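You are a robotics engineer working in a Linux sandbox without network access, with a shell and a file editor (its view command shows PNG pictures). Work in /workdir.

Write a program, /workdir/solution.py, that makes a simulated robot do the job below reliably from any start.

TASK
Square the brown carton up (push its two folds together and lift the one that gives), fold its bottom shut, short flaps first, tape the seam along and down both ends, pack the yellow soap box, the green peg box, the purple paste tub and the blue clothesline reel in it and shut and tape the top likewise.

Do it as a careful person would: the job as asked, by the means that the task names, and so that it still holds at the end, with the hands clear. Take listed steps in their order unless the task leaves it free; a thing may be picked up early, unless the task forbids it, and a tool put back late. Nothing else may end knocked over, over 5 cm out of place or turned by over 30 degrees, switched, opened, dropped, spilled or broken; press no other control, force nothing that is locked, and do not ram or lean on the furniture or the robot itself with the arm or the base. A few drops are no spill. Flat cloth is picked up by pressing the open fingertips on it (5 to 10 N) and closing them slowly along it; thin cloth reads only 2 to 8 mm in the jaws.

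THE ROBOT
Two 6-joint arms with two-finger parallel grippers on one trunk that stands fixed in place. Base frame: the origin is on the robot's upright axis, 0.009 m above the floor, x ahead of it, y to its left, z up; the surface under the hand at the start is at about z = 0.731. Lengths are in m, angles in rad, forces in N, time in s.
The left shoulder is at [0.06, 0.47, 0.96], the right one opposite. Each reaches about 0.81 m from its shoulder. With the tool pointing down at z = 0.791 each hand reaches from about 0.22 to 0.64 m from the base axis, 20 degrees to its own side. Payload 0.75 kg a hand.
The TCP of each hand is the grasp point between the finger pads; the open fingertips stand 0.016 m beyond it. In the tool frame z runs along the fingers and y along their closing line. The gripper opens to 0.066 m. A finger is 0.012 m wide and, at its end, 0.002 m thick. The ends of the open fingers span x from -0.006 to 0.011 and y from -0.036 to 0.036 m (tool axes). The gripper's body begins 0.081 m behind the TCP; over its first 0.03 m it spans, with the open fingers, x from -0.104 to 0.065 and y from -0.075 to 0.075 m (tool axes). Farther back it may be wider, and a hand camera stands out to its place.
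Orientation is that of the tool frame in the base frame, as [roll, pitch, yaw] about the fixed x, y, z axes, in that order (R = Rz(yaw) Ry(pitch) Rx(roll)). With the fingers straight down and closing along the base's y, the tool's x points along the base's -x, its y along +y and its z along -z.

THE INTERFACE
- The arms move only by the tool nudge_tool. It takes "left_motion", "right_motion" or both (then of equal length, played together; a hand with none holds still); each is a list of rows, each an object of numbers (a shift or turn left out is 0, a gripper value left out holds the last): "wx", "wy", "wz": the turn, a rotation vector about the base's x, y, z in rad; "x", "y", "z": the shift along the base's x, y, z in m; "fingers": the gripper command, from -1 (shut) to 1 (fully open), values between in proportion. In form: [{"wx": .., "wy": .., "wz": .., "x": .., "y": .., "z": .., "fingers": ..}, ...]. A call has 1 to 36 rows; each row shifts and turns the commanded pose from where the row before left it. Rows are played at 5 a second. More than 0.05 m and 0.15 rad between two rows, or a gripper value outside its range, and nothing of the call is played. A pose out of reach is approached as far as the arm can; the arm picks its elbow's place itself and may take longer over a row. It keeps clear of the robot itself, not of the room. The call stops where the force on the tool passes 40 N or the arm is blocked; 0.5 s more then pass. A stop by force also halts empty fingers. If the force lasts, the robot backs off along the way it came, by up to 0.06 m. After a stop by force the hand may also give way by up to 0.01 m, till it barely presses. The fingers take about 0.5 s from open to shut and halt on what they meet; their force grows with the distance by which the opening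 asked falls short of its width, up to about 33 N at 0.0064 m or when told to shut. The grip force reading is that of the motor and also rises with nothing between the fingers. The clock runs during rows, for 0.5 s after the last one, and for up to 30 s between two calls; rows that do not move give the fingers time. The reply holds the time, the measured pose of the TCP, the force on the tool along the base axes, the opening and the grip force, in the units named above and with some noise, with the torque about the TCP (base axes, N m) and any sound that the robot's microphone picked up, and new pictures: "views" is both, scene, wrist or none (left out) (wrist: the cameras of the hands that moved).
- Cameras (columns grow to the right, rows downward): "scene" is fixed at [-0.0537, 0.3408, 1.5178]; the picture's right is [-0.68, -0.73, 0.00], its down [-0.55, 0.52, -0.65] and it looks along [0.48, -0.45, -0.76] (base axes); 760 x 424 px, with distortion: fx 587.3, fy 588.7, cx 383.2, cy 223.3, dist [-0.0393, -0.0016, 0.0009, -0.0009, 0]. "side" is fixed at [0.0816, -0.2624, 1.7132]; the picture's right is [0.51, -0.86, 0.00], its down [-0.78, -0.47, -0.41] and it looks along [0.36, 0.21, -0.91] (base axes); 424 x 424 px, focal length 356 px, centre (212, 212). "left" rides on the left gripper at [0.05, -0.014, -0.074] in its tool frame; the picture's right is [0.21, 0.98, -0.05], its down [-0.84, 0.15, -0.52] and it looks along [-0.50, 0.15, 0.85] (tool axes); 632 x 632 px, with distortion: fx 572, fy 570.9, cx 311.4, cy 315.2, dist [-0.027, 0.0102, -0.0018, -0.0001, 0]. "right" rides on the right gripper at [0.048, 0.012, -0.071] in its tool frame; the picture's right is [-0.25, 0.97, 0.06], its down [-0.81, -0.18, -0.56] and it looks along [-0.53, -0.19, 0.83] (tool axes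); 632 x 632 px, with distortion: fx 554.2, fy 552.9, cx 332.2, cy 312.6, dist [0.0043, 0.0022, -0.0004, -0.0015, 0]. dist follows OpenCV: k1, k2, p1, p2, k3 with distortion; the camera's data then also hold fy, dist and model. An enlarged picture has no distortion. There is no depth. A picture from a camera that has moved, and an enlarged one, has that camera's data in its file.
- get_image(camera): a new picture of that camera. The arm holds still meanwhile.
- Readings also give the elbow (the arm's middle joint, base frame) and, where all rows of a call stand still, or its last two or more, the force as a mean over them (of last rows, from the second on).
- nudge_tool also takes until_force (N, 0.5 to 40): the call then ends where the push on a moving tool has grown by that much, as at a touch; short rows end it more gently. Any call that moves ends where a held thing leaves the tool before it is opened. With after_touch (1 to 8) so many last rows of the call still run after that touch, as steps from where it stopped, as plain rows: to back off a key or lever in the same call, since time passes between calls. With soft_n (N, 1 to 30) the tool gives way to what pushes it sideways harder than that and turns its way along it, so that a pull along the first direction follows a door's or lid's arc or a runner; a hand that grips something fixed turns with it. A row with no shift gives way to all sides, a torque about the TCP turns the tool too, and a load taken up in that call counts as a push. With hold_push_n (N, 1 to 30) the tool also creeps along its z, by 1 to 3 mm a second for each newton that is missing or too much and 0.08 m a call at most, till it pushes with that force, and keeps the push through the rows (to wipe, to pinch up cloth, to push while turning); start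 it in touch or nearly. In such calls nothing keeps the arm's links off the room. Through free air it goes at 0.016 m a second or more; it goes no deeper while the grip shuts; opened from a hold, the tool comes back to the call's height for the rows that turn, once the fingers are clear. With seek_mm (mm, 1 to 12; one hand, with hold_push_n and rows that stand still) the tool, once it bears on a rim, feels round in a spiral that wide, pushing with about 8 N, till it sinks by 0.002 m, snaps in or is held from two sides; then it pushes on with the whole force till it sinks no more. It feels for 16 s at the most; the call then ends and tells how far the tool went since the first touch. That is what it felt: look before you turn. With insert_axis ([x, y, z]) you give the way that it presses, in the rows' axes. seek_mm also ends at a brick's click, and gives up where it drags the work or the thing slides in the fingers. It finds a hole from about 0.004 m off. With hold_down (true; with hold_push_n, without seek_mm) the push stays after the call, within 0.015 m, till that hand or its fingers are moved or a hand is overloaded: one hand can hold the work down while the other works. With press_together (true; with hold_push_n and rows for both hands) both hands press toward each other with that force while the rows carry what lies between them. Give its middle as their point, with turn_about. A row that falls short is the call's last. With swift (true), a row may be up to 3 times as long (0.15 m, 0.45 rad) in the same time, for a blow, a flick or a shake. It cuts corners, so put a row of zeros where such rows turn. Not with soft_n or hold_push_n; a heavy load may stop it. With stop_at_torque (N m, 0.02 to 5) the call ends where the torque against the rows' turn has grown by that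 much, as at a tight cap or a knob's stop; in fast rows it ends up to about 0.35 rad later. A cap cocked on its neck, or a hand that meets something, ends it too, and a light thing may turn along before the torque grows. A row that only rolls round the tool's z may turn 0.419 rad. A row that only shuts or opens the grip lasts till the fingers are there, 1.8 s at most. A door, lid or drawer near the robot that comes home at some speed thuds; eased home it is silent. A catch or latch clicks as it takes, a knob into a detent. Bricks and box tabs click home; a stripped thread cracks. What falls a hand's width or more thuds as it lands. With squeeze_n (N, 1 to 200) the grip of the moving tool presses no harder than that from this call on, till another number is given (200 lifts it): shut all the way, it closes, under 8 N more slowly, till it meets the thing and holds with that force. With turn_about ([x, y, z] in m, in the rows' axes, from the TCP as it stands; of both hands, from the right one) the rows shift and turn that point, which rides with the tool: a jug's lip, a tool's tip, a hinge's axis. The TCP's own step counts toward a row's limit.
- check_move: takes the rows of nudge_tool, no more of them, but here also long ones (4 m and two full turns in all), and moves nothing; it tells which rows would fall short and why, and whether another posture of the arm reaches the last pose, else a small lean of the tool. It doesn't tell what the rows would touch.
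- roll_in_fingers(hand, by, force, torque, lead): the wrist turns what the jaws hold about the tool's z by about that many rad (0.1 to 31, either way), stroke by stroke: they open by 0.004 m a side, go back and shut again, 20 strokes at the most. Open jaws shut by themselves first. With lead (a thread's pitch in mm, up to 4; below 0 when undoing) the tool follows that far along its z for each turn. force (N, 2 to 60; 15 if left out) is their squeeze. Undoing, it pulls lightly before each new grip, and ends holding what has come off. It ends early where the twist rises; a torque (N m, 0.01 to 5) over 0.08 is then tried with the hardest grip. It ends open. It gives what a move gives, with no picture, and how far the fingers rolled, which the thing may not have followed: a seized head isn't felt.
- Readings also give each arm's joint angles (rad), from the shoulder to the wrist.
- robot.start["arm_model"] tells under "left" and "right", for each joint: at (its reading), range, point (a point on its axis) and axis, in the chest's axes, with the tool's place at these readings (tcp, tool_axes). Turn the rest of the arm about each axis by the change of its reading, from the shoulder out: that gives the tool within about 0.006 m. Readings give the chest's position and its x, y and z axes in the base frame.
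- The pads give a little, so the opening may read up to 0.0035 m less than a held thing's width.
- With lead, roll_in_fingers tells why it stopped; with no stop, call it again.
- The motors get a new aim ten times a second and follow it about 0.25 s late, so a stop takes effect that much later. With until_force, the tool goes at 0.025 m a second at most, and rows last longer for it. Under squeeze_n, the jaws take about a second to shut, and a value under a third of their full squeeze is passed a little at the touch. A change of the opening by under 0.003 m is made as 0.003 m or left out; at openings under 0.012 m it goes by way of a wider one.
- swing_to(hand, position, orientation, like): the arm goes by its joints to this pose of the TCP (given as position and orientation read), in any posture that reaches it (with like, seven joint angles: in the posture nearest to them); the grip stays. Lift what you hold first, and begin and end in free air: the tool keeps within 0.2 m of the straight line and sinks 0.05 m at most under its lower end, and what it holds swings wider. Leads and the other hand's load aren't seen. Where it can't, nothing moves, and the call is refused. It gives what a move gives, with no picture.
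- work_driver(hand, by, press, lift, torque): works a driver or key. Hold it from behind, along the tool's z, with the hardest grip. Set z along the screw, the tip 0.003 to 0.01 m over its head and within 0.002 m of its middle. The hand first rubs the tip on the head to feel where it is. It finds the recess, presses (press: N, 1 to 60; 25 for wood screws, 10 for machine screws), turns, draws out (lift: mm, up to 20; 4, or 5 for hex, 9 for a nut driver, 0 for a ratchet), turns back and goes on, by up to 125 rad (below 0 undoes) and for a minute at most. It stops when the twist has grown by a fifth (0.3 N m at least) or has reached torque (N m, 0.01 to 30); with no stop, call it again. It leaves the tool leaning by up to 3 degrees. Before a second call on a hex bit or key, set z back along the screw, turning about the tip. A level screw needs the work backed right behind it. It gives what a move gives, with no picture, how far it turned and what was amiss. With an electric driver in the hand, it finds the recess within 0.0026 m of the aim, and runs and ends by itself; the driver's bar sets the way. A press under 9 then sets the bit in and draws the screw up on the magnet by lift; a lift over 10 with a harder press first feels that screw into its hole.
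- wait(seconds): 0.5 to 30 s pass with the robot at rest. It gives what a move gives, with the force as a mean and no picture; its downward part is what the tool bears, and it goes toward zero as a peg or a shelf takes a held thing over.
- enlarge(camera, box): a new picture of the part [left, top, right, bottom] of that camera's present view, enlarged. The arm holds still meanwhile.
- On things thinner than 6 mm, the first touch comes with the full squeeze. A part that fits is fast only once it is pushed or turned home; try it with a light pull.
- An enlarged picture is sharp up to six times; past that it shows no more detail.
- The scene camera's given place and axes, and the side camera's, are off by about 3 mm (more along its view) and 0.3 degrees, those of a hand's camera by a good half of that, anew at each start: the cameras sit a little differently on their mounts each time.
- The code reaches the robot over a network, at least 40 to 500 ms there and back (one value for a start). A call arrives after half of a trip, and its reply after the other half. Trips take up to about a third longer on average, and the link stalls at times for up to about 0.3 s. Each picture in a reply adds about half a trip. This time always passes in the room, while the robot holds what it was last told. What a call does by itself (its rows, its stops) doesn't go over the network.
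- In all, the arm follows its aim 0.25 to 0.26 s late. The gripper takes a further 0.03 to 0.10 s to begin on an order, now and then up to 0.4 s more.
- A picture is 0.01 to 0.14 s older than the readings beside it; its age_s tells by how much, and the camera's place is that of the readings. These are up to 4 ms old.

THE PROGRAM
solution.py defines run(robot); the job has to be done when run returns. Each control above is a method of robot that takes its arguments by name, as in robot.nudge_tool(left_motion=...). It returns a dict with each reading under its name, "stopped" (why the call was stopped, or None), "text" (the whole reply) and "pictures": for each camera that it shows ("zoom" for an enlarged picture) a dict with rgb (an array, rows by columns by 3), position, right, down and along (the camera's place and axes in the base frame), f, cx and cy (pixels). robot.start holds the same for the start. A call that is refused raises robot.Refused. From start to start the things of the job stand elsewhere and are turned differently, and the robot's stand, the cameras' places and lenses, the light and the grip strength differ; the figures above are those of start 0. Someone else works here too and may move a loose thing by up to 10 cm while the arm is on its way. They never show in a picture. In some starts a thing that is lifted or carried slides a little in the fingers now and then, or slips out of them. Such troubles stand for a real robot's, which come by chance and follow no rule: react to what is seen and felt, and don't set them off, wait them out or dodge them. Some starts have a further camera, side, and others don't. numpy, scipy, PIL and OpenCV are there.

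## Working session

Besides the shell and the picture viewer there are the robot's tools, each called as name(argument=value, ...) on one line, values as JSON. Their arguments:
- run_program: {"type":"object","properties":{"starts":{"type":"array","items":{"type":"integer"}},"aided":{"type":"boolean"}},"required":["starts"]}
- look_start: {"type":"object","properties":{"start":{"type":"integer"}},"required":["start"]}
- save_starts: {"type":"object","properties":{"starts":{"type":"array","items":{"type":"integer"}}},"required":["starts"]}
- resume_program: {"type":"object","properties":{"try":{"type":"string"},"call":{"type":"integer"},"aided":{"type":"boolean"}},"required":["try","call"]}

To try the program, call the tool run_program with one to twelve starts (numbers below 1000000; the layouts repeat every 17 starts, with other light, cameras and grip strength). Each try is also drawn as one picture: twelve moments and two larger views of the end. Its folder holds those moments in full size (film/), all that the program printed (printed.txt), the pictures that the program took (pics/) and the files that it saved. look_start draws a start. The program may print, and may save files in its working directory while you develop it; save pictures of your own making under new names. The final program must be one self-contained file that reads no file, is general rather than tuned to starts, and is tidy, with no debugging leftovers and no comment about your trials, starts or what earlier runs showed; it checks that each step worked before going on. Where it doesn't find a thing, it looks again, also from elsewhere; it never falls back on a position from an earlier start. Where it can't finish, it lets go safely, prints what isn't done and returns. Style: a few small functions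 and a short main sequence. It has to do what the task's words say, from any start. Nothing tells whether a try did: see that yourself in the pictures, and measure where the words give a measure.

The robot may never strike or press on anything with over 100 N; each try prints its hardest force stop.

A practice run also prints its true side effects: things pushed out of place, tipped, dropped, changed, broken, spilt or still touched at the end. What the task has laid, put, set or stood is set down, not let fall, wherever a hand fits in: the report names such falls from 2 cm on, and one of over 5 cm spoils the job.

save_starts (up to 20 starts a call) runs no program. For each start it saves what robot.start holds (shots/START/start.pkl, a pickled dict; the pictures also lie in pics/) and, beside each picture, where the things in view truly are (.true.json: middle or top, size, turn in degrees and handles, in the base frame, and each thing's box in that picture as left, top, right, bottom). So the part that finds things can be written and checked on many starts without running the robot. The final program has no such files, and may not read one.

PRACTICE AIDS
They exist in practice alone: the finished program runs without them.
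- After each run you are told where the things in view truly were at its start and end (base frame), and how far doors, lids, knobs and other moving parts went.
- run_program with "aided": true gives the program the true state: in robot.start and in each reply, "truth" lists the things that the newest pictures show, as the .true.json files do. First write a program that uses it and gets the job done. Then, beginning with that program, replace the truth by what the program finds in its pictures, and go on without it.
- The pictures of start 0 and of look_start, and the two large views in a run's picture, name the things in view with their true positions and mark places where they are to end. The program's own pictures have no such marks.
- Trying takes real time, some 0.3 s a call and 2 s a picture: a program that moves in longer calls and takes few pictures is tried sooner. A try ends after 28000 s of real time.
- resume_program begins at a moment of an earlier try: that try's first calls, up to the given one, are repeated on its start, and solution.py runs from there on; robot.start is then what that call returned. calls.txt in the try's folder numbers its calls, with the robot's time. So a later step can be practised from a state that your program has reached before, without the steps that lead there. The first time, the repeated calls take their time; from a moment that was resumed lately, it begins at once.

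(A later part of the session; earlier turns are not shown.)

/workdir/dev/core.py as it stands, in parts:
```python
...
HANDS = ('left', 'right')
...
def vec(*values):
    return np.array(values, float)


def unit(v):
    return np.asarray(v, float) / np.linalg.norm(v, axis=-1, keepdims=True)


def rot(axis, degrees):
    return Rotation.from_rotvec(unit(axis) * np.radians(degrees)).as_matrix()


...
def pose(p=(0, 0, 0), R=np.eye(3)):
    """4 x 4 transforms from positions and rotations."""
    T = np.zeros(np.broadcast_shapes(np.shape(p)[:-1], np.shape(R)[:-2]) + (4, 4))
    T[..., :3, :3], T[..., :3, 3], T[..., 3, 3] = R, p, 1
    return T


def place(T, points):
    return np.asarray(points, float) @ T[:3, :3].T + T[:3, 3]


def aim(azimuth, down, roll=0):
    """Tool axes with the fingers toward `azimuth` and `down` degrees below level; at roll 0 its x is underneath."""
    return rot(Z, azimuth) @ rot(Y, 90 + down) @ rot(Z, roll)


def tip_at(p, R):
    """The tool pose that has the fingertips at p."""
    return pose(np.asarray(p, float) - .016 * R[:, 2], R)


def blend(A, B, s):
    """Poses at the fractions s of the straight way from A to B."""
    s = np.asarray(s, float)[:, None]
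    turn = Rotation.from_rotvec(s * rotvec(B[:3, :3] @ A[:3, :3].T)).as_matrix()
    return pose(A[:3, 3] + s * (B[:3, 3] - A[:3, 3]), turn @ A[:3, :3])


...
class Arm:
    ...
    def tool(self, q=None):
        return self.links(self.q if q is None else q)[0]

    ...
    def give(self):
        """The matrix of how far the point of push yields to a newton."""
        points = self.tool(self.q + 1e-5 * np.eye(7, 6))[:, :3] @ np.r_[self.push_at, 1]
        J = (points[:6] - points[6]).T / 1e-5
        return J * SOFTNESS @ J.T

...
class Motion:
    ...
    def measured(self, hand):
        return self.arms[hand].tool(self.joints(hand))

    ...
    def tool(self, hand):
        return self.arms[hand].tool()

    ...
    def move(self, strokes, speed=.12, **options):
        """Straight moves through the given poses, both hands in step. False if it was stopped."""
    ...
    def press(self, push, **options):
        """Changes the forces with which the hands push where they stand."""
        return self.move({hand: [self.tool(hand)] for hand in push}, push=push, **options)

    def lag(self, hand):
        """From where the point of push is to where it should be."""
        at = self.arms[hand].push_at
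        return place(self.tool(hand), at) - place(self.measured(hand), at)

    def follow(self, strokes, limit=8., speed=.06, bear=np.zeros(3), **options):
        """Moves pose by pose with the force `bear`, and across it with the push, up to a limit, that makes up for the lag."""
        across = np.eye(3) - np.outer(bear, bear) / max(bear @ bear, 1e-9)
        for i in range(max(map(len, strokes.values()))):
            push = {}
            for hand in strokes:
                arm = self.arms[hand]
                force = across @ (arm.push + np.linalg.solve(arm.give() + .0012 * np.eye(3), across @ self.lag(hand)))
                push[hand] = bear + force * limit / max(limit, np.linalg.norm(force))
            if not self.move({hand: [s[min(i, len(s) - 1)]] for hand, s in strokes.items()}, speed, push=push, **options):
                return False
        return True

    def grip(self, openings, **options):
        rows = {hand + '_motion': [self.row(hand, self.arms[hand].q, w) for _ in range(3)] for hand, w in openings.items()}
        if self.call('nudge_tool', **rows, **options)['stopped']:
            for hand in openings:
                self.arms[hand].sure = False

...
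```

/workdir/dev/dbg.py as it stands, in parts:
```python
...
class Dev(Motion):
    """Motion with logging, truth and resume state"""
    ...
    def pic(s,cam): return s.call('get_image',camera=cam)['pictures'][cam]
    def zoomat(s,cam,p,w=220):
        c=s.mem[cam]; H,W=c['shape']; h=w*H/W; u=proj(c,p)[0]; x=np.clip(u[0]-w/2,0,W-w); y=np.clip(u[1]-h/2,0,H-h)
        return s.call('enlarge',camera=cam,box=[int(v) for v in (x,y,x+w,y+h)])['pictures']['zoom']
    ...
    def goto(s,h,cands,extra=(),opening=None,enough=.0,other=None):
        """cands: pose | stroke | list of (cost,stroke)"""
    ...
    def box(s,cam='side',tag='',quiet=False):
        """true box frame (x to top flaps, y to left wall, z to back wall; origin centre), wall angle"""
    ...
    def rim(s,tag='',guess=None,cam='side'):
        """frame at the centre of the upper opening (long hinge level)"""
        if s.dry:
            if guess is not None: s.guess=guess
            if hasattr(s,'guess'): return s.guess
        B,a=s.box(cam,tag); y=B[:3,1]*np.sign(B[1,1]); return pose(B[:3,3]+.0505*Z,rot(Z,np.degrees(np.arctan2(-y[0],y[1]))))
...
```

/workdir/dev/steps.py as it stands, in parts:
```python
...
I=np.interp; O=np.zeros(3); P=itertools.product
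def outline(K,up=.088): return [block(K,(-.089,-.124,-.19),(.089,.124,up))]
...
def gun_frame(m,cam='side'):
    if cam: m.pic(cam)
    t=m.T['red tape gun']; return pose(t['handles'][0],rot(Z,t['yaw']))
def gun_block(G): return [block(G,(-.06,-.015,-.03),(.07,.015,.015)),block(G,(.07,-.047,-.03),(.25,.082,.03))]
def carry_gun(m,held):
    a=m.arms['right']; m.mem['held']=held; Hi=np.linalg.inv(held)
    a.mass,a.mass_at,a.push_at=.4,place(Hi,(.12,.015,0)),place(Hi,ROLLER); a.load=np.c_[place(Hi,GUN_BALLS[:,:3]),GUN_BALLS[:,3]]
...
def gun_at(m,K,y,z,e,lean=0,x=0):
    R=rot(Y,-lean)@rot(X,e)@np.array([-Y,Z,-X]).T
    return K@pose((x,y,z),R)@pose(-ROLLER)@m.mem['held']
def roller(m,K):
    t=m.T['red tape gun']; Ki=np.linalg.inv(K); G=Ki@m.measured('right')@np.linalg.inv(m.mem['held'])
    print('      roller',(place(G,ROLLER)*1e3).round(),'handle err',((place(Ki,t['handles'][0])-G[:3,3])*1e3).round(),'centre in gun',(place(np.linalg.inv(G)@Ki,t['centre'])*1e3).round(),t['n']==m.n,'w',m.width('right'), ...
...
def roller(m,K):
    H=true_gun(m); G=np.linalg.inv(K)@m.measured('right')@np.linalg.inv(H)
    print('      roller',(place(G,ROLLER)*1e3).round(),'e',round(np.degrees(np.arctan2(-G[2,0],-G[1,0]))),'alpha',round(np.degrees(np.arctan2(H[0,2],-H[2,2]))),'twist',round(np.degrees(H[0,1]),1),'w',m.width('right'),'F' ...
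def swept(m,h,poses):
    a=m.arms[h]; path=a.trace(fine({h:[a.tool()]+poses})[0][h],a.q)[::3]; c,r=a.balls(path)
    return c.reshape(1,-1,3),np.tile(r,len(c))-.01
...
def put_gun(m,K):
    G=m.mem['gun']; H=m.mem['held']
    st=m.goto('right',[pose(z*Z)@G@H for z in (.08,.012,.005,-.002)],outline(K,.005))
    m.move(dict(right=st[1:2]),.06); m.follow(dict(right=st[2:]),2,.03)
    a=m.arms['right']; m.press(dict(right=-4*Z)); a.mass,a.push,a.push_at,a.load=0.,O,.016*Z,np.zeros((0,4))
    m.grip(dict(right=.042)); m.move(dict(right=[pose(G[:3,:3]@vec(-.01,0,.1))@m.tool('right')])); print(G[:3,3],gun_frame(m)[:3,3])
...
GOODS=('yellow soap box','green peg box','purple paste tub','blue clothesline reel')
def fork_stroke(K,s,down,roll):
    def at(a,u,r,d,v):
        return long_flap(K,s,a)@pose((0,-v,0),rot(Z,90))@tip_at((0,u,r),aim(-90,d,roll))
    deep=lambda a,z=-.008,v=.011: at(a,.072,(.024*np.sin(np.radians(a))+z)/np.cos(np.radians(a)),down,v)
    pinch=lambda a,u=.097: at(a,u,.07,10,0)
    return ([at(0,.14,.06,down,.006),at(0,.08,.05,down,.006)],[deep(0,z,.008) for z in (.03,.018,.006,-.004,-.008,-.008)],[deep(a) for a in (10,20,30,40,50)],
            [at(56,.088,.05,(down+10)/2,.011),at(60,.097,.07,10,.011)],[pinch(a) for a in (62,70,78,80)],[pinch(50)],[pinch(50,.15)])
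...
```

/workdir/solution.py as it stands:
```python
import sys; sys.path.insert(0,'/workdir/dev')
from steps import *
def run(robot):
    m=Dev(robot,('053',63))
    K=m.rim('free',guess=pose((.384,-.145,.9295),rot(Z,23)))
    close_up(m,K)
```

resume_program(try="053_start5", call=63, aided=true)

```text
start 5: the program ran to its end; ended at 461 s after 107 calls; force stops 0; side effects: parcel back bottom is still touched; parcel front bottom is still touched; picture: runs/062_start5/film.png
truly, at the start (base frame, m): brown carton middle [0.429, -0.085, 0.744], turned -92.0 degrees; yellow soap box middle [0.455, 0.213, 0.772], turned 85.0 degrees; brown carton inside top [0.385, -0.084, 0.831], turned -92.0 degrees; green peg box middle [0.558, 0.206, 0.774], turned -37.0 degrees; purple paste tub middle [0.629, 0.265, 0.774], turned 51.0 degrees; blue clothesline reel middle [0.656, 0.163, 0.774], turned 21.0 degrees; goods board middle [0.553, 0.207, 0.749], turned -85.0 degrees; brown carton left bottom flap middle [0.341, -0.047, 0.751], turned to 0.0 degrees (shut 90.0, open 0.0); brown carton front bottom flap middle [0.336, -0.082, 0.744], turned to 0.0 degrees (shut 90.0, open 0.0); brown carton back bottom flap middle [0.329, -0.252, 0.754], turned to 0.0 degrees (shut 90.0, open 0.0); brown carton left wall middle [0.431, -0.05, 0.751], turned to 2.0 degrees (shut 90.0, open 0.0); brown carton right bottom flap middle [0.332, -0.287, 0.747], turned to -0.0 degrees (shut 90.0, open 0.0); brown carton back wall middle [0.423, -0.255, 0.754], turned to 178.0 degrees (shut 90.0, open 0.0); brown carton left top flap middle [0.52, -0.054, 0.751], turned to 0.0 degrees (shut 90.0, open 0.0); brown carton front top flap middle [0.523, -0.089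, 0.744], turned to 0.0 degrees (shut 90.0, open 0.0); brown carton back top flap middle [0.517, -0.259, 0.754], turned to 0.0 degrees (shut 90.0, open 0.0)
truly, at the end (base frame, m): brown carton middle [0.298, -0.177, 0.879], turned -67.0 degrees; yellow soap box middle [0.455, 0.213, 0.772], turned 85.0 degrees; brown carton inside top [0.378, -0.143, 0.923], turned -67.0 degrees; green peg box middle [0.558, 0.206, 0.774], turned -37.0 degrees; purple paste tub middle [0.629, 0.265, 0.774], turned 51.0 degrees; blue clothesline reel middle [0.656, 0.163, 0.774], turned 21.0 degrees; brown carton left bottom flap middle [0.347, -0.074, 0.926], turned to 90.0 degrees (shut 90.0, open 0.0); brown carton left wall middle [0.331, -0.034, 0.879], turned to 87.7 degrees (shut 90.0, open 0.0); brown carton front bottom flap middle [0.338, -0.16, 0.929], turned to 90.3 degrees (shut 90.0, open 0.0); brown carton right wall middle [0.427, -0.258, 0.879], turned to 87.7 degrees (shut 90.0, open 0.0); brown carton right bottom flap middle [0.412, -0.218, 0.923], turned to 94.1 degrees (shut 90.0, open 0.0); brown carton back bottom flap middle [0.421, -0.132, 0.929], turned to 90.3 degrees (shut 90.0, open 0.0); brown carton back wall middle [0.46, -0.115, 0.879], turned to 92.3 degrees (shut 90.0, open 0.0); brown carton left top flap middle [0.331, -0.034, 0.789], turned to -0.0 degrees (shut 90.0, open 0.0); brown carton right top flap middle [0.427, -0.258, 0.789], turned to -0.0 degrees (shut 90.0, open 0.0); brown carton front top flap middle [0.3, -0.177, 0.785], turned to 2.2 degrees (shut 90.0, open 0.0)
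truly, parts that move: brown carton left bottom flap turns from 90 (shut) to 0 (open) degrees: 0 at the start, 0 to 101.9 on the way, 90 at the end; brown carton front bottom flap turns from 90 (shut) to 0 (open) degrees: 0 at the start, -0.4 to 90.3 on the way, 90.3 at the end; brown carton back bottom flap turns from 90 (shut) to 0 (open) degrees: 0 at the start, 0 to 90.3 on the way, 90.3 at the end; brown carton left wall turns from 90 (shut) to 0 (open) degrees: 2 at the start, 2 to 89.1 on the way, 87.7 at the end; brown carton right bottom flap turns from 90 (shut) to 0 (open) degrees: -0 at the start, -0 to 155 on the way, 94.1 at the end; brown carton back wall turns from 90 (shut) to 0 (open) degrees: 178 at the start, 90.9 to 178 on the way, 92.3 at the end; brown carton left top flap turns from 90 (shut) to 0 (open) degrees: 0 at the start, 0 to 0 on the way, -0 at the end; brown carton front top flap turns from 90 (shut) to 0 (open) degrees: 0 at the start, 0 to 2.2 on the way, 2.2 at the end
   64 free a 89.1 [ 384 -145  879] yaw23 tilt0 | l[150 220  60] P[0 0 0] r[98  4 99] P[0 0 0]
   78 40 a 88.7 [ 385 -146  879] yaw23 tilt0 B: f0 b1 l39 r41 T: b0 l-0 r-0 | l[37 73 64] P[ 0 -3 -3] r[ 39 -70  64] P[0 6 0]
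   81 60 a 88.7 [ 384 -146  879] yaw22 tilt0 B: f0 b1 l61 r60 T: b0 l-0 r-0 | l[36 57 48] P[-1 -4 -3] r[ 39 -50  52] P[ 1  5 -1]
   86 98 a 88.6 [ 384 -146  879] yaw23 tilt0 B: f0 b1 l84 r98 T: b0 l-0 r-0 | l[34 43 26] P[-1 -2 -6] r[ 39 -39   9] P[ 1  2 -3]
   91 rest a 88.6 [ 384 -146  879] yaw23 tilt0 B: f0 b1 l85 r58 T: f1 b0 l-0 | l[35 43 24] P[-1 -2 -6] r[  40 -119  120] P[0 0 0]
   107 deep a 87.7 [ 384 -147  879] yaw22 tilt0 B: f0 b1 l102 r154 T: b0 l-0 r-0 | l[35 48  5] P[-1 -2 -6] r[  26 -111  -42] P[-1  6 -4]
   113 rest a 87.7 [ 384 -147  879] yaw22 tilt0 B: f0 b1 l102 r102 T: f1 b0 l-0 | l[36 47  5] P[ 0 -2 -6] r[ 24 -95  95] P[0 0 0]
   119 pinch a 88.0 [ 383 -148  879] yaw22 tilt0 B: f-0 b1 l102 r94 T: f1 b0 l-0 | l[35 47  5] P[ 0 -2 -6] r[-83 -98  69] P[1 0 1]
   125 40 a 87.7 [ 384 -148  879] yaw22 tilt0 B: f39 b1 l102 r94 T: b0 l-0 r-0 | l[35 48  5] P[-1 -2 -6] r[-40 -97  55] P[ 2  1 -2]
   131 80 a 87.7 [ 384 -148  879] yaw22 tilt0 B: f81 b1 l102 r94 T: b0 l-0 r-0 | l[36 48  5] P[ 0 -2 -6] r[-15 -97  13] P[ 1  2 -3]
   133 rest a 87.7 [ 382 -147  879] yaw23 tilt0 B: f81 b1 l90 r94 T: f1 l-0 r-0 | l[ 35 176  39] P[0 0 0] r[-15 -97  13] P[ 1  2 -3]
   138 pinch a 87.7 [ 382 -147  879] yaw23 tilt0 B: f81 b1 l90 r94 T: f1 b0 r-0 | l[89 96 71] P[ 0  0 -2] r[-15 -97  13] P[ 1  2 -3]
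   144 40 a 87.7 [ 379 -146  879] yaw23 tilt0 B: f81 b39 l90 r94 T: f2 l-0 r-0 | l[47 96 55] P[-2  0 -3] r[-14 -97  13] P[ 1  2 -3]
   150 80 a 87.7 [ 379 -146  879] yaw23 tilt0 B: f81 b79 l90 r94 T: f2 l-0 r-0 | l[23 95 15] P[-3 -1 -3] r[-14 -97  12] P[ 1  2 -3]
   156 rest a 87.7 [ 379 -146  879] yaw23 tilt0 B: f70 b46 l89 r94 T: f2 b0 l-0 r-0 | l[ 29 142  54] P[0 0 0] r[-18 -97  25] P[ 1  2 -3]
   163 half a 87.7 [ 379 -146  879] yaw23 tilt0 B: f70 b67 l89 r94 T: f2 l-0 r-0 | l[ 3 70 34] P[ 1  1 -2] r[-18 -97  25] P[ 1  2 -3]
   170 held a 87.7 [ 379 -146  879] yaw23 tilt0 B: f90 b90 l90 r94 T: f2 l-0 r-0 | l[ 1 68 11] P[  0   0 -10] r[ -10 -149   30] P[0 0 0]
```

```bash
cd /workdir; for r in 025 027 031; do echo "=== $r"; cat runs/${r}_start5/solution.py; done; cat dev/dry.py; cat dev/lib.py | head -80
```

```text
=== 025
import sys; sys.path.insert(0,'/workdir/dev')
from dbg import *
def run(robot):
    m=Dev(robot,('023',24)); C=m.mem['C']; R=C[:3,:3]
    P=lambda x,y,z,R: C@tip_at((x,y,z),R)
    def look(tag=''):
        m.pic('side'); t=m.T['brown carton']; a=180-m.T['brown carton back wall']['now']; print('  ',m.n,tag,'a',round(a,1),'tilt',t['tilt'],(place(np.linalg.inv(C),t['centre'])*1e3).round(),m.tips(C)); return a
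    RR=lambda l:aim(90,l,90)
    arc=lambda a,r=.17,l=70: P(0,-.24-r*np.cos(np.radians(a)),.008+r*np.sin(np.radians(a)),RR(l))
    m.move(dict(left=[P(0,.04,.06,aim(-90,45,-90)),P(0,.1,.15,aim(-90,45,-90)),P(0,.2,.25,aim(-90,50,-90))],right=[arc(100)]),push=dict(left=0*Z,right=R@vec(0,2,-14))); look('leftgone')
    for top in (125,150,170):
        m.move(dict(right=[arc(a) for a in range(105,top+1,5)]),.06,push=dict(right=R@vec(0,0,-8))); look(top)
        m.move(dict(right=[arc(a) for a in range(top,94,-5)]),.06,push=dict(right=R@vec(0,0,-5))); look('back')
        m.move(dict(right=[arc(90,.2)]),.02,push=dict(right=0*Z)); a=look('free')
        m.call('wait',seconds=20); a=look('20s')
        if a>85: break
        m.move(dict(right=[arc(a,.2),arc(a,.171)]),.06); m.press(dict(right=R@vec(0,10*np.cos(np.radians(a)),-10*np.sin(np.radians(a)))))
        m.move(dict(right=[arc(x) for x in np.linspace(a,100,6)]),.06,push=dict(right=R@vec(0,2,-14))); look(100)
=== 027
import sys; sys.path.insert(0,'/workdir/dev')
from dbg import *
def run(robot):
    m=Dev(robot,('025',26)); C=m.mem['C']; R=C[:3,:3]
    P=lambda x,y,z,R: C@tip_at((x,y,z),R)
    RR=lambda l:aim(90,l,90)
    arc=lambda a,r=.17,l=70: P(0,-.24-r*np.cos(np.radians(a)),.008+r*np.sin(np.radians(a)),RR(l))
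    m.move(dict(right=[arc(a) for a in np.linspace(105,129,6)]),.06,push=dict(right=R@vec(0,0,-8))); m.box(tag='over')
    m.call('wait',seconds=30); m.call('wait',seconds=30); m.box(tag='over')
    m.move(dict(right=[arc(a) for a in range(125,94,-5)]),.06,push=dict(right=R@vec(0,0,-5)))
    m.move(dict(right=[arc(90,.2)]),.02,push=dict(right=0*Z)); B,a=m.box(tag='free')
    bx=[block(B,(-.137,-.16,-.09),(.137,.16,.09))]
    zc=.02; yc=-zc/np.tan(np.radians(a))
    def G(h,out,tilt): s=m.arms[h].side; return tip_at((0,yc+s*(.124+out),zc),aim(-90*s,tilt,0))
    B1=pose(B[:3,3]+.1*Z,B[:3,:3]); roll=[B1@pose(R=rot(Y,r)) for r in (0,30,60,90)]; tl=(28,14,0,-14)
    B2=roll[-1].copy(); B2[2,3]=C[2,3]+.137
    for h in HANDS: m.goto(h,[pose(.08*Z)@B@G(h,.03,28),B@G(h,.03,28),B@G(h,0,28)]+[T@G(h,0,t) for T,t in zip(roll,tl)]+[B2@G(h,0,tl[-1])],bx,.045)
    m.move({h:[B@G(h,.03,28)] for h in HANDS}); m.move({h:[B@G(h,.002,28)] for h in HANDS},.05); m.box(tag='at')
    m.press({h:-m.arms[h].side*7*B[:3,1] for h in HANDS}); m.box(tag='squeezed')
    m.move({h:[B1@G(h,.002,28)] for h in HANDS}); m.box(tag='lifted')
    m.move({h:[T@G(h,.002,t) for T,t in zip(roll,tl)] for h in HANDS},.08); m.box(tag='rolled')
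    m.move({h:[B2@G(h,.002,tl[-1])] for h in HANDS},.04); m.box(tag='down')
    m.press({h:0*Z for h in HANDS}); m.move({h:[B2@G(h,.03,tl[-1])] for h in HANDS},.05,views='scene'); m.box(tag='free')
=== 031
import sys; sys.path.insert(0,'/workdir/dev')
from dbg import *
def run(robot):
    m=Dev(robot,('027',34)); C=m.mem['C']; B,a=m.box(); zt=C[2,3]
    bx=[block(B,(-.137,-.13,-.09),(.137,.13,.09))]
    def G(phi,back=0,roll=90): return pose((-.0505,0,.087),rot(Y,phi))@pose((-.068,0,0),aim(25,0,roll))@pose(-back*Z)
    def Bt(th,up): return pose((B[0,3],B[1,3]+.06*th/90,zt+up+.1355*np.sin(np.radians(th))+.089*abs(np.cos(np.radians(th)))),B[:3,:3]@rot(Y,th))
    cands=[(0,[B@pose(-.012*Z)@G(20,.06,r),B@pose(-.012*Z)@G(20,0,r),Bt(20,.01)@G(0,0,r),Bt(45,.02)@G(3,0,r),Bt(70,.03)@G(6,0,r),Bt(90,.025)@G(8,0,r),Bt(90,0)@G(0,0,r),Bt(90,0)@G(0,.06,r)]) for r in (-90,)]
    st=m.goto('right',cands,bx,.05)
    m.move(dict(right=st[1:2]),.06); m.box(tag='at'); m.pic('right')
    m.grip(dict(right=0)); m.box(tag='shut'); m.show()
    for i in range(2,7):
        m.move(dict(right=st[i:i+1]),.06); m.box(tag=i)
    m.grip(dict(right=.04)); m.move(dict(right=st[7:]),.06,views='scene'); m.box(tag='free')
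"""dry.py START | dry.py START RUN CALL : kinematic dry run of solution.py"""
import sys,pickle,json,glob,runpy,os; sys.path.insert(0,'/workdir/dev')
from core import *
class Fake:
    class Refused(Exception): pass
    def __init__(s,n,st=None):
        s.start=pickle.load(open(f'/workdir/shots/{n}/start.pkl','rb')); T={}
        for f in glob.glob(f'/workdir/shots/{n}/pics/*.true.json'):
            t=json.load(open(f))
            for x in (t if isinstance(t,list) else t['things']): T[x['name']]=x
        s.start['truth']=list(T.values()); s.a={h:Arm(h) for h in HANDS}
        for h,a in s.a.items(): q=np.delete(s.start[h+'_joint angles'],2)*a.signs; a.q=q-a.droop(q); a.sent=a.tool()
        if st:
            d=pickle.load(open(glob.glob(f'/workdir/runs/{st[0]}*/st/{st[1]}.pkl')[0],'rb')); s.start.update(d['reply']); s.start['truth']=list(d['T'].values())
            for h,a in s.a.items(): a.q=d['arms'][h]['q']-d['arms'][h]['offset']; a.sent=d['arms'][h]['sent']
        s.r=dict(s.start,text='',stopped=None)
    def out(s):
        for h,a in s.a.items():
            q=a.q+a.droop(a.q); T=a.tool(q); s.r[h+'_position']=T[:3,3]; s.r[h+'_orientation']=Rotation.from_matrix(T[:3,:3]).as_euler('xyz'); s.r[h+'_joint angles']=np.insert(q*a.signs,2,0)
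        return dict(s.r)
    def nudge_tool(s,**k):
        for h,a in s.a.items():
            rows=k.get(h+'_motion',[]); assert len(rows)<=36
            for r in rows:
                d=vec(*[r.get(c,0) for c in 'xyz']); w=vec(*[r.get('w'+c,0) for c in 'xyz']); assert np.linalg.norm(d)<=.05 and np.linalg.norm(w)<=.15,(d,w)
                a.sent=pose(a.sent[:3,3]+d,Rotation.from_rotvec(w).as_matrix()@a.sent[:3,:3]); p=a.trace(a.sent[None],a.q)
                if p is not None: a.q=p[0]
                if 'fingers' in r: s.r[h+'_grip_width']=round((r['fingers']+1)*.033,4)
        s.r['t']+=.5+.2*max(len(k.get(h+'_motion',[])) for h in HANDS)
        return s.out()
    def swing_to(s,hand,position,orientation,like=None):
        a=s.a[hand]; a.sent=pose(position,Rotation.from_euler('xyz',orientation).as_matrix()); a.q=a.trace(a.sent[None],np.delete(like,2)*a.signs)[0]; return s.out()
    def get_image(s,camera): return s.out()
    def wait(s,seconds): return s.out()
    def enlarge(s,camera,box): r=s.out(); r['pictures']=dict(zoom=r['pictures'][camera]); return r
os.makedirs('/tmp/dry',exist_ok=True); os.chdir('/tmp/dry')
runpy.run_path('/workdir/solution.py')['run'](Fake(int(sys.argv[1]),sys.argv[2:] or None))
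import numpy as np, pickle, os, cv2
from scipy.spatial.transform import Rotation as Rot
np.set_printoptions(precision=4,suppress=True,linewidth=200)
A=lambda *a: np.array(a,float)
def unit(v): v=np.asarray(v,float); return v/np.linalg.norm(v)
def rot(axis,deg): return Rot.from_rotvec(unit(axis)*np.radians(deg)).as_matrix()
X,Y,Z=np.eye(3)
def frame(z,y):
    z=unit(z); y=unit(np.asarray(y,float)-z*np.dot(y,z)); return np.column_stack([np.cross(y,z),y,z])
def framex(z,x):
    z=unit(z); x=unit(np.asarray(x,float)-z*np.dot(x,z)); return np.column_stack([x,np.cross(z,x),z])
def aim(az,down,roll=0):
    """tool pointing toward azimuth az, `down` degrees below level; roll 0: tool x on the underside"""
    return rot(Z,az)@rot(Y,90+down)@rot(Z,roll)
def rv(R): return Rot.from_matrix(R).as_rotvec()
SH={'left':A(.06,.47,.96),'right':A(.06,-.47,.96)}
class Bot:
    def __init__(s,robot,state=None):
        s.r=robot; s.last=robot.start; s.n=0
        s.cmd={h:s.meas(h) for h in SH}; s.T={}; s.mem={}
        if state:
            d=pickle.load(open(state,'rb')); s.cmd=d['cmd']; s.n=d['n']; s.T=d['T']; s.mem=d.get('mem',{})
        s.upd(robot.start)
    def upd(s,r):
        for t in r.get('truth') or []: s.T[t['name']]=dict(t,n=s.n)
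    def call(s,name,**k):
        r=getattr(s.r,name)(**k); s.n+=1
        if 'left_position' in r: s.last=r
        s.upd(r); s.save(); return r
    def save(s):
        os.makedirs('st',exist_ok=True); pickle.dump(dict(cmd=s.cmd,n=s.n,T=s.T,mem=s.mem,last={k:v for k,v in s.last.items() if k!='pictures'}),open(f'st/{s.n}.pkl','wb'))
    def meas(s,h): return np.array(s.last[h+'_position']),Rot.from_euler('xyz',s.last[h+'_orientation']).as_matrix()
    def F(s,h): return np.array(s.last[h+'_ft_force'])
    def show(s,tag='',hands=SH):
        for h in hands:
            p,R=s.meas(h)
            print(f'[{s.n}] t={s.last["t"]} {tag} {h[0]} p',p,'e',np.round((p-s.cmd[h][0])*1e3,1),'r',np.round(np.degrees(rv(R@s.cmd[h][1].T)),1),'F',s.F(h),'w',s.last[h+'_grip_width'],s.last[h+'_finger_force'],s.last['stopped'] or '')
        known=('t:','left_','right_','chest','left joints allow','right joints allow')
        ex=[l for l in s.last['text'].split('\n') if not l.startswith(known)]
        if ex: print('    TXT',ex)
    def go(s,left=None,right=None,v=.04,w=.13,dq=.2,quiet=False,**k):
        """each: list of (p,R,grip) waypoints (None keeps)"""
        W={h:(x if isinstance(x,list) else [x]) for h,x in (('left',left),('right',right)) if x is not None}
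        n=max(len(x) for x in W.values()); cur={h:s.cmd[h] for h in W}; rows={h:[] for h in W}; poses={h:[] for h in W}
        q={h:ikn(h,*s.cmd[h],np.delete(s.last[h+'_joint angles'],2)) for h in W}
        for i in range(n):
            seg={};m=1
            for h in W:
                wp=tuple(W[h][i]) if i<len(W[h]) else ()
                p,R,g=(wp+(None,)*3)[:3]
                p=cur[h][0] if p is None else np.array(p,float); R=cur[h][1] if R is None else R
                d=p-cur[h][0]; a=rv(R@cur[h][1].T); seg[h]=(d,a,g,cur[h]); cur[h]=(p,R)
                m=max(m,int(np.ceil(np.linalg.norm(d)/v-1e-9)),int(np.ceil(np.linalg.norm(a)/w-1e-9)))
            u=0
            while u<1-1e-9:
                du=min(1/m,1-u)
                for it in range(7):
                    P={h:(c[0]+d*(u+du),Rot.from_rotvec(a*(u+du)).as_matrix()@c[1]) for h,(d,a,g,c) in seg.items()}
                    Q={h:ikn(h,*P[h],q[h]) for h in W}
                    if max(np.abs(Q[h]-q[h]).max() for h in W)<dq or it==6: break
                    du/=2
                q=Q; u+=du
                for h,(d,a,g,c) in seg.items():
                    row=dict(zip(('x','y','z','wx','wy','wz'),map(float,np.r_[d,a]*du)))
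                    if g is not None: row['fingers']=float(g)
                    rows[h].append(row); poses[h].append(P[h])
        N=len(next(iter(rows.values())))
        for a in range(0,N,36):
            kk=dict(k)
            if a+36<N: kk.pop('views',None)
            r=s.call('nudge_tool',**{h+'_motion':rows[h][a:a+36] for h in W},**kk)
            for h in W: s.cmd[h]=poses[h][min(N,a+36)-1]
            if r['stopped'] or 'hold_push_n' in k or 'soft_n' in k:
                for h in W: s.cmd[h]=s.meas(h)
            s.save()
            if 'out of reach' in r['text'] or (r['stopped'] and 'as was asked' not in r['stopped']):
                s.show('ABORT',W); print([r[h+'_joint angles'] for h in W]); raise SystemExit
            if r['stopped']: break
        if not quiet: s.show('',W)
        return r
```

View /workdir/pics/layouts.png

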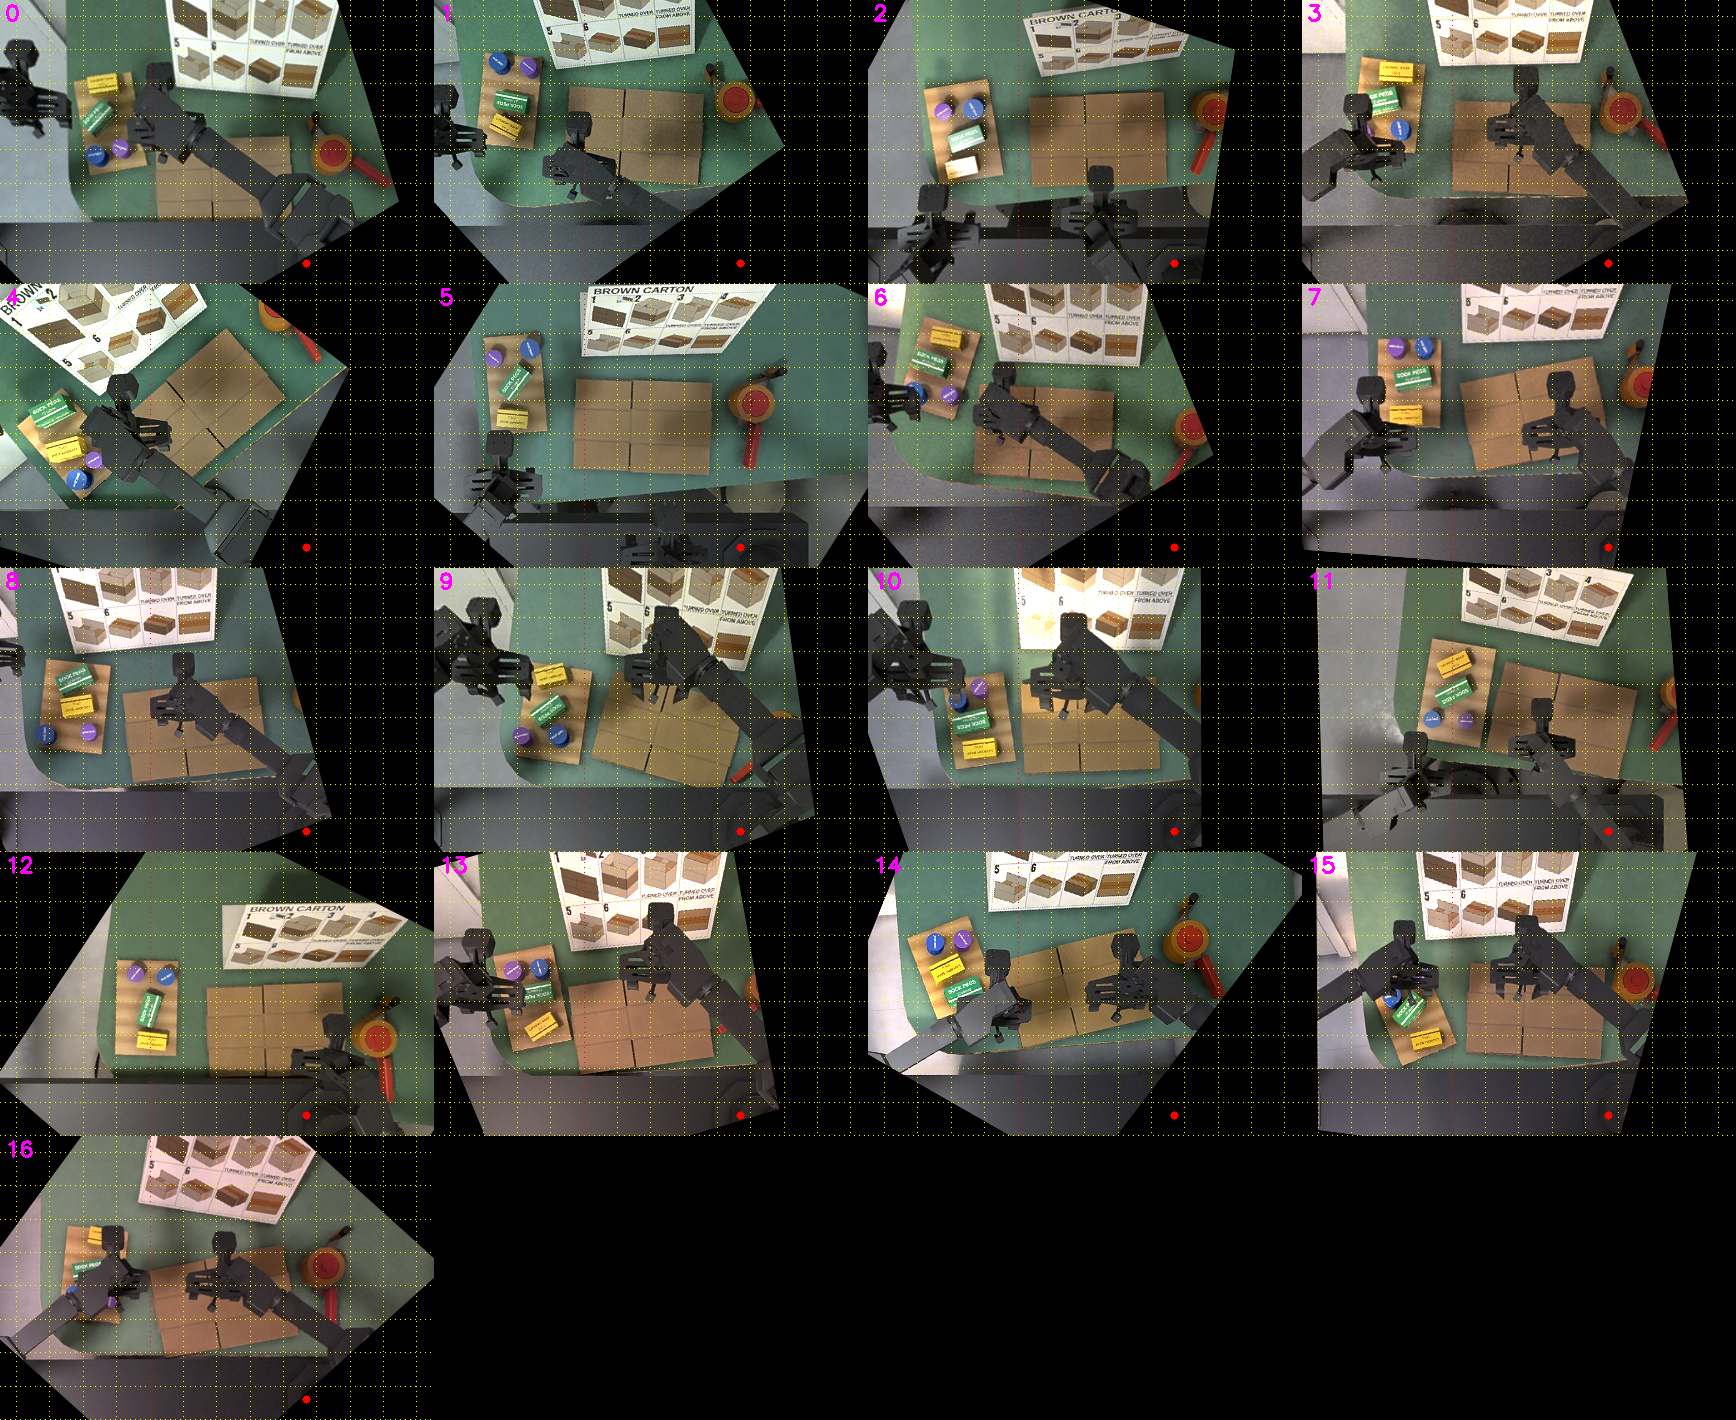

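```bash
cd /workdir && cat runs/023_start5/solution.py; grep -v '^\[' runs/023_start5/printed.txt | cut -c1-170 | head -30; cat runs/059_start5/solution.py; cat runs/056_start5/solution.py
```

```text
import sys; sys.path.insert(0,'/workdir/dev')
from dbg import *
def run(robot):
    m=Dev(robot,('022',6)); c=m.T['brown carton']; C=m.mem['C']=pose((.429,-.085,.742),rot(Z,-2)); R=C[:3,:3]
    P=lambda x,y,z,R: C@tip_at((x,y,z),R)
    def look(tag=''):
        m.pic('side'); t=m.T['brown carton']; a=180-m.T['brown carton back wall']['now']; print('  ',m.n,tag,'a',round(a,1),'tilt',t['tilt'],(place(np.linalg.inv(C),t['centre'])*1e3).round(),m.tips(C)); return a
    RL=aim(-90,70,-90); RR=lambda l:aim(90,l,90)
    m.move(dict(left=[P(0,.128,.03,RL),P(0,.128,.001,RL)],right=[P(0,-.3,.03,RR(74)),P(0,-.3,.001,RR(74))]),.04); look('down')
    m.move(dict(right=[P(0,-.3,.012,RR(74)),P(0,-.285,.012,RR(74))]),.05); look('at')
    m.press(dict(left=R@vec(0,-8,-2),right=R@vec(0,8,0))); look('8N')
    m.move(dict(right=[P(0,-.284,.04,RR(70)),P(0,-.284,.04,RR(48))]),.05); look('lean')
    for F in (14,20,26):
        m.press(dict(left=R@vec(0,-F,-2),right=R@vec(0,F,0)))
        if look(F)>6: break
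    else: return
    arc=lambda a,dy=0,l=48: P(0,-.115+dy-.172*np.cos(np.radians(a)),.006+.172*np.sin(np.radians(a)),RR(l))
    m.move(dict(right=[arc(a) for a in range(15,41,5)]),.05); look(40)
    m.move(dict(right=[arc(a,-(a-40)*.0025,55) for a in range(45,81,5)],left=[P(0,.128-(a-40)*.0025,.003,aim(-90,70-(a-40)*.5,-90)) for a in range(45,81,5)]),.06,push=dict(left=R@vec(0,-10,0),right=R@vec(0,10,-3))); look(80)
    m.call('wait',seconds=30); look('30s')
    m.move(dict(right=[arc(90,-.1,70)]),.05,push=dict(right=R@vec(0,7,-14)),views='both'); look(90)
   8 down a 2.0 tilt 0 [-0.  0.  2.] l[  2 126   7] F[-4  4  3] r[  -1 -300    3] F[-2 -3  9]
   10 at a 2.0 tilt 0 [1. 3. 2.] l[  1 126   6] F[-4  4  2] r[  -4 -285    9] F[ 0 -1 -1]
   12 8N a 2.0 tilt 0 [1. 3. 2.] l[  2 125   6] F[-6 13  4] r[  -3 -285   10] F[-2 -9 -3]
   14 lean a 2.0 tilt 4 [-0.  3. 10.] l[  2 125   6] F[-4 12  4] r[  -5 -283   38] F[-4 -8  2]
   16 14 a 11.2 tilt 0 [1. 1. 2.] l[  2 123   6] F[ 0 15  1] r[  -5 -282   39] F[ -3 -15   3]
   18 40 a 44.5 tilt 0 [ 2. -1.  3.] l[  3 122   6] F[ 1 12  0] r[  -1 -240  124] F[ -2 -11   6]
   20 80 a 93.3 tilt 3 [  -8. -113.    9.] l[-12  11  17] F[-6 10  2] r[  -6 -231  176] F[-0 -3 -1]
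   22 30s a 93.7 tilt 3 [  -8. -114.    9.] l[-12   9  18] F[-5  8  2] r[  -6 -231  176] F[-1 -3  0]
   24 90 a 100.5 tilt 4 [   0. -115.   10.] l[ 2 19 18] F[-4 14  1] r[  -4 -214  174] F[-6 -8 13]
import sys; sys.path.insert(0,'/workdir/dev')
from steps import *
def run(robot):
    m=Dev(robot,('056',189))
    K=m.rim('free',guess=pose((.383,-.141,.9295),rot(Z,25)))
    carry_gun(m,pose((.044,0,-.005),rot(Y,-35.5)@aim(0,90)))
    tape(m,K)
    m.move(dict(left=[pose((0,0,.05))@m.tool('left'),pose((0,.15,.1))@m.tool('left')]),push=dict(left=O))
    put_gun(m,K)
    for c in ('scene','side'): m.zoomat(c,place(K,(0,.0,-.03)),150 if c=='side' else 280)
import sys; sys.path.insert(0,'/workdir/dev')
from steps import *
def run(robot):
    m=Dev(robot,('053',160))
    K=m.rim('free',guess=pose((.383,-.141,.9295),rot(Z,25)))
    m.move(dict(right=[pose((0,0,.06))@m.tool('right')]))
    take_gun(m,K)
    g=lambda *a: gun_at(m,K,*a)
    st=m.goto('right',[g(-.165,.03,78),g(-.165,-.05,78)]+[g(y,z,e,l) for y,z,n,e,l in tape_path()],outline(K,.07))
    m.box(tag='gun there'); roller(m,K)
    hold_seam(m,K); m.pic('left'); tape(m,K)
```

```bash
cd /workdir && cp dev/steps.py dev/steps_old.py && python3 - <<'E'
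import ast,re
src=open('dev/steps_old.py').read(); t=ast.parse(src); L=src.split('\n')
last={}
for n in t.body:
    if isinstance(n,ast.FunctionDef): last[n.name]=n
keep=[]
for n in t.body:
    if isinstance(n,ast.FunctionDef) and (last[n.name] is not n or n.name in('tape_path','fork_stroke','hold_seam','tape','flip','take_gun')): continue
    seg='\n'.join(L[n.lineno-1:n.end_lineno])
    if seg.startswith('FACES') or (keep and keep[-1]==seg): continue
    keep.append(seg)
open('dev/steps.py','w').write('\n'.join(keep)+'\n')
c=open('dev/core.py').read()
a=c.index("    def follow("); b=c.index("    def grip(")
c=c[:a]+'''    def follow(self, strokes, limit=8., speed=.06, bear=np.zeros(3), **options):
        """Moves pose by pose, making up for the lag with a limited push; along `bear` it keeps that force instead."""
        along = np.outer(bear, bear) / max(bear @ bear, 1e-9)
        across = np.eye(3) - along
        for i in range(max(map(len, strokes.values()))):
            push, goal = {}, {}
            for hand, stroke in strokes.items():
                arm, T = self.arms[hand], stroke[min(i, len(stroke) - 1)]
                force = across @ (arm.push + np.linalg.solve(arm.give() + .0012 * np.eye(3), across @ self.lag(hand)))
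                push[hand] = bear + shorten(force, limit)
                goal[hand] = [pose(shorten(along @ (place(self.measured(hand), arm.push_at) - place(T, arm.push_at)), .015)) @ T]
            if not self.move(goal, speed, push=push, **options):
                return False
        return True

'''+c[b:]
c=c.replace('''def rot(axis, degrees):''','''def shorten(v, length):
    return v * length / max(length, np.linalg.norm(v))


def rot(axis, degrees):''')
open('dev/core.py','w').write(c)
E
cat >> dev/steps.py <<'E'
def take_gun(m,K):
    G=m.mem['gun']=gun_frame(m); R=rot(Y,-34)@aim(0,90)
    st=m.goto('right',[G@pose(p,R) for p in [(.046,0,.09),(.046,0,.0),(.046,0,-.005),(.046,0,.15)]],outline(K,.01)+gun_block(G),.042)
    m.follow(dict(right=st[1:2]*2),3); m.grip(dict(right=.033)); m.move(dict(right=st[2:3]),.025); m.grip(dict(right=0))
    carry_gun(m,pose((.044,0,-.005),rot(Y,-35.5)@aim(0,90)))
    m.move(dict(right=st[3:]),.08,push=dict(right=O))
FACES=[(8*Y,[(-.1345,z,80,0) for z in (-.034,-.018,.002)]),
       (-5*Z,[(y,.0145,I(y,(-.11,-.05),(80,86)),0) for y in np.linspace(-.112,.122,7)]),
       (-5*Z,[(.11,.0145,86,0)]),
       (-6*Y,[(.1345,z,37,6) for z in (-.01,-.034,-.058)])]
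def tape(m,K):
    g=lambda *a: gun_at(m,K,*a); Rk=K[:3,:3]
    def see(tag):
        if m.dry: return
        m.pic('side'); print(m.n,tag,end=''); roller(m,K)
    def roll(f,pts,mid=None):
        off=lambda d,T: pose(-d*Rk@unit(f))@T; T=[g(*p) for p in pts]
        m.move(dict(right=[off(.018,T[0])]),.08); m.follow(dict(right=[off(.01,T[0]),off(.004,T[0])]),2)
        m.follow(dict(right=T[:1]*2),3,.04,Rk@f); see('start')
        if T[1:]: m.follow(dict(right=T[1:3]),3,.04,Rk@f)
        if mid: mid(); m.follow(dict(right=T[3:]),3,.04,Rk@f)
        if T[1:]: see('end')
        m.move(dict(right=[off(.018,T[-1])]),.05,push=dict(right=O))
    def aside():
        def hold(turn,down,roll):
            R=Rk@aim(-90+turn,down,roll); return [tip_at(place(K,(.062,.07,z)),R) for z in (.04,.004)]
        m.move(dict(left=[pose(.04*Z)@m.tool('left')]),push=dict(left=O))
        H=m.goto('left',[(abs(d-40)/20,hold(t,d,r)) for t,d,r in P((0,-15,-30,-45),(20,30,40,50),(0,45,90))],outline(K,.005),.01,.02,swept(m,'right',[g(*p) for p in FACES[1][1][3:]+[(.15,.032,50,6)]+FACES[3][1]]))
        m.follow(dict(left=H[1:]),3); m.follow(dict(left=H[1:]),2,bear=-12*Z); m.box(tag='side hold')
    m.goto('right',[g(-.165,.035,80),g(-.165,-.034,80)]+[g(*p) for f in FACES for p in f[1]],outline(K,.01)); m.move(dict(right=[g(-.165,-.034,80)]))
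    roll(*FACES[0]); m.move(dict(right=[g(-.15,.033,80)])); roll(*FACES[1],aside); roll(*FACES[2]); m.box(tag='top')
    m.move(dict(right=[g(.153,.033,50,6)])); roll(*FACES[3]); m.box(tag='last')
    for x,y,z in [(-.03,.18,-.058),(-.06,.2,-.05),(-.08,.22,-.02),(-.08,.22,.06)]:
        m.move(dict(right=[g(y,z,37,6,x)]),.08)
        if 'snap' in m.reply['text']: print('cut at',x,y,z)
def flip(m,K,x,y,yaw):
    zt=m.mem['C'][2,3]; A=K@pose(-.052*Z); E=pose((x,y,zt+.054),rot(Z,yaw)); top=.21
    def stroke(h,sense,roll):
        s=m.arms[h].side; G=lambda out,tilt: tip_at((0,s*(.122+out+.01*abs(np.sin(np.radians(tilt)))),0),aim(-90*s,tilt,roll))
        mids=blend(A,E,np.linspace(0,1,7)); mids[:,2,3]=zt+top
        Ef=E@pose(R=rot(Y,180))
        return [A@G(.03,0),A@G(0,0)]+[T@pose(R=rot(Y,sense*30*i))@G(0,0) for i,T in enumerate(mids)]+[pose(.04*Z)@Ef@G(0,-26),Ef@G(0,-26),Ef@G(.025,-26),pose(.1*Z)@Ef@G(.03,-26)]
    st={h:m.goto(h,[(0,stroke(h,1,r)) for r in (90,-90)],outline(K,.005),.02) for h in HANDS}
    m.follow({h:[blend(st[h][0],st[h][1],[.8])[0],st[h][1]] for h in HANDS},2); m.box(tag='at')
    sq=lambda T,f:{h:-m.arms[h].side*f*T[:3,1] for h in HANDS}
    m.press(sq(K,10))
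    m.move({h:st[h][2:3] for h in HANDS},.06); m.box(tag='up')
    m.move({h:st[h][3:6] for h in HANDS},.08); m.box(tag='90')
    m.move({h:st[h][6:9] for h in HANDS},.08,push=sq(E,10)); m.box(tag='180')
    m.move({h:st[h][9:10] for h in HANDS},.08); m.box(tag='low')
    m.move({h:st[h][10:11] for h in HANDS},.03,push={h:f-2*Z for h,f in sq(E,10).items()}); m.box(tag='down')
    m.press(dict(left=O,right=O)); m.move({h:st[h][11:] for h in HANDS},.08); m.box(tag='free')
E
cat > solution.py <<'E'
import sys; sys.path.insert(0,'/workdir/dev')
from steps import *
def run(robot):
    m=Dev(robot,('062',170))
    K=m.rim('free',guess=pose((.379,-.146,.9295),rot(Z,23)))
    m.move(dict(right=[pose(K[:3,:3]@vec(0,-.02,.05))@m.tool('right')]))
    take_gun(m,K); tape(m,K)
    m.move(dict(left=[pose((0,0,.05))@m.tool('left'),pose((.05,.15,.1))@m.tool('left')]),push=dict(left=O))
    put_gun(m,K)
    for c in ('scene','side'): m.zoomat(c,place(K,(0,.0,-.03)),150 if c=='side' else 280)
    flip(m,m.rim('taped'),.39,-.155,22)
E
dev/d 5 062 170
```

```text
   goto right cand [0] cost 6.73 [-0.02 -0.02  2.48  2.36 -0.12 -2.23] [-0.02 -0.19  2.4   2.89 -0.35 -2.77] gap 0.01
[[ 0.51 -0.32  1.86 -0.31  0.67 -2.98]
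 [ 0.51 -0.3   2.07 -0.44  0.46 -2.82]
 [ 0.62 -0.28  2.06 -0.61  0.51 -2.61]
 [ 0.62 -0.29  2.01 -0.56  0.56 -2.67]
 [ 0.62 -0.3   1.95 -0.5   0.62 -2.73]
 [ 0.7  -0.28  1.89 -0.56  0.69 -2.65]
 [ 0.77 -0.26  1.87 -0.57  0.71 -2.55]
 [ 0.86 -0.22  1.84 -0.62  0.74 -2.43]
 [ 0.97 -0.16  1.78 -0.71  0.81 -2.3 ]
 [ 1.07 -0.09  1.7  -0.77  0.88 -2.21]
 [ 1.15 -0.01  1.6  -0.8   0.95 -2.14]
 [ 1.23  0.09  1.49 -0.83  1.02 -2.1 ]
 [ 1.21  0.06  1.53 -0.82  1.   -2.11]
 [ 1.55  1.    0.43 -1.32   nan -2.65]
 [ 1.55  1.    0.51 -1.31  1.66 -2.58]
 [ 1.55  1.    0.6  -1.3   1.64 -2.49]]
  File "/workdir/dev/dry.py", line 37, in <module>
    runpy.run_path('/workdir/solution.py')['run'](Fake(int(sys.argv[1]),sys.argv[2:] or None))
  File "/workdir/solution.py", line 7, in run
    m.goto('right',[g(-.165,.035,80),g(-.165,-.034,80)]+[g(*p) for f in FACES for p in f[1]],outline(K,.01)); m.move(dict(right=[g(-.165,-.034,80)]))
  File "/workdir/dev/dbg.py", line 70, in goto
    raise Failed('unreachable '+h)
core.Failed: unreachable right
```

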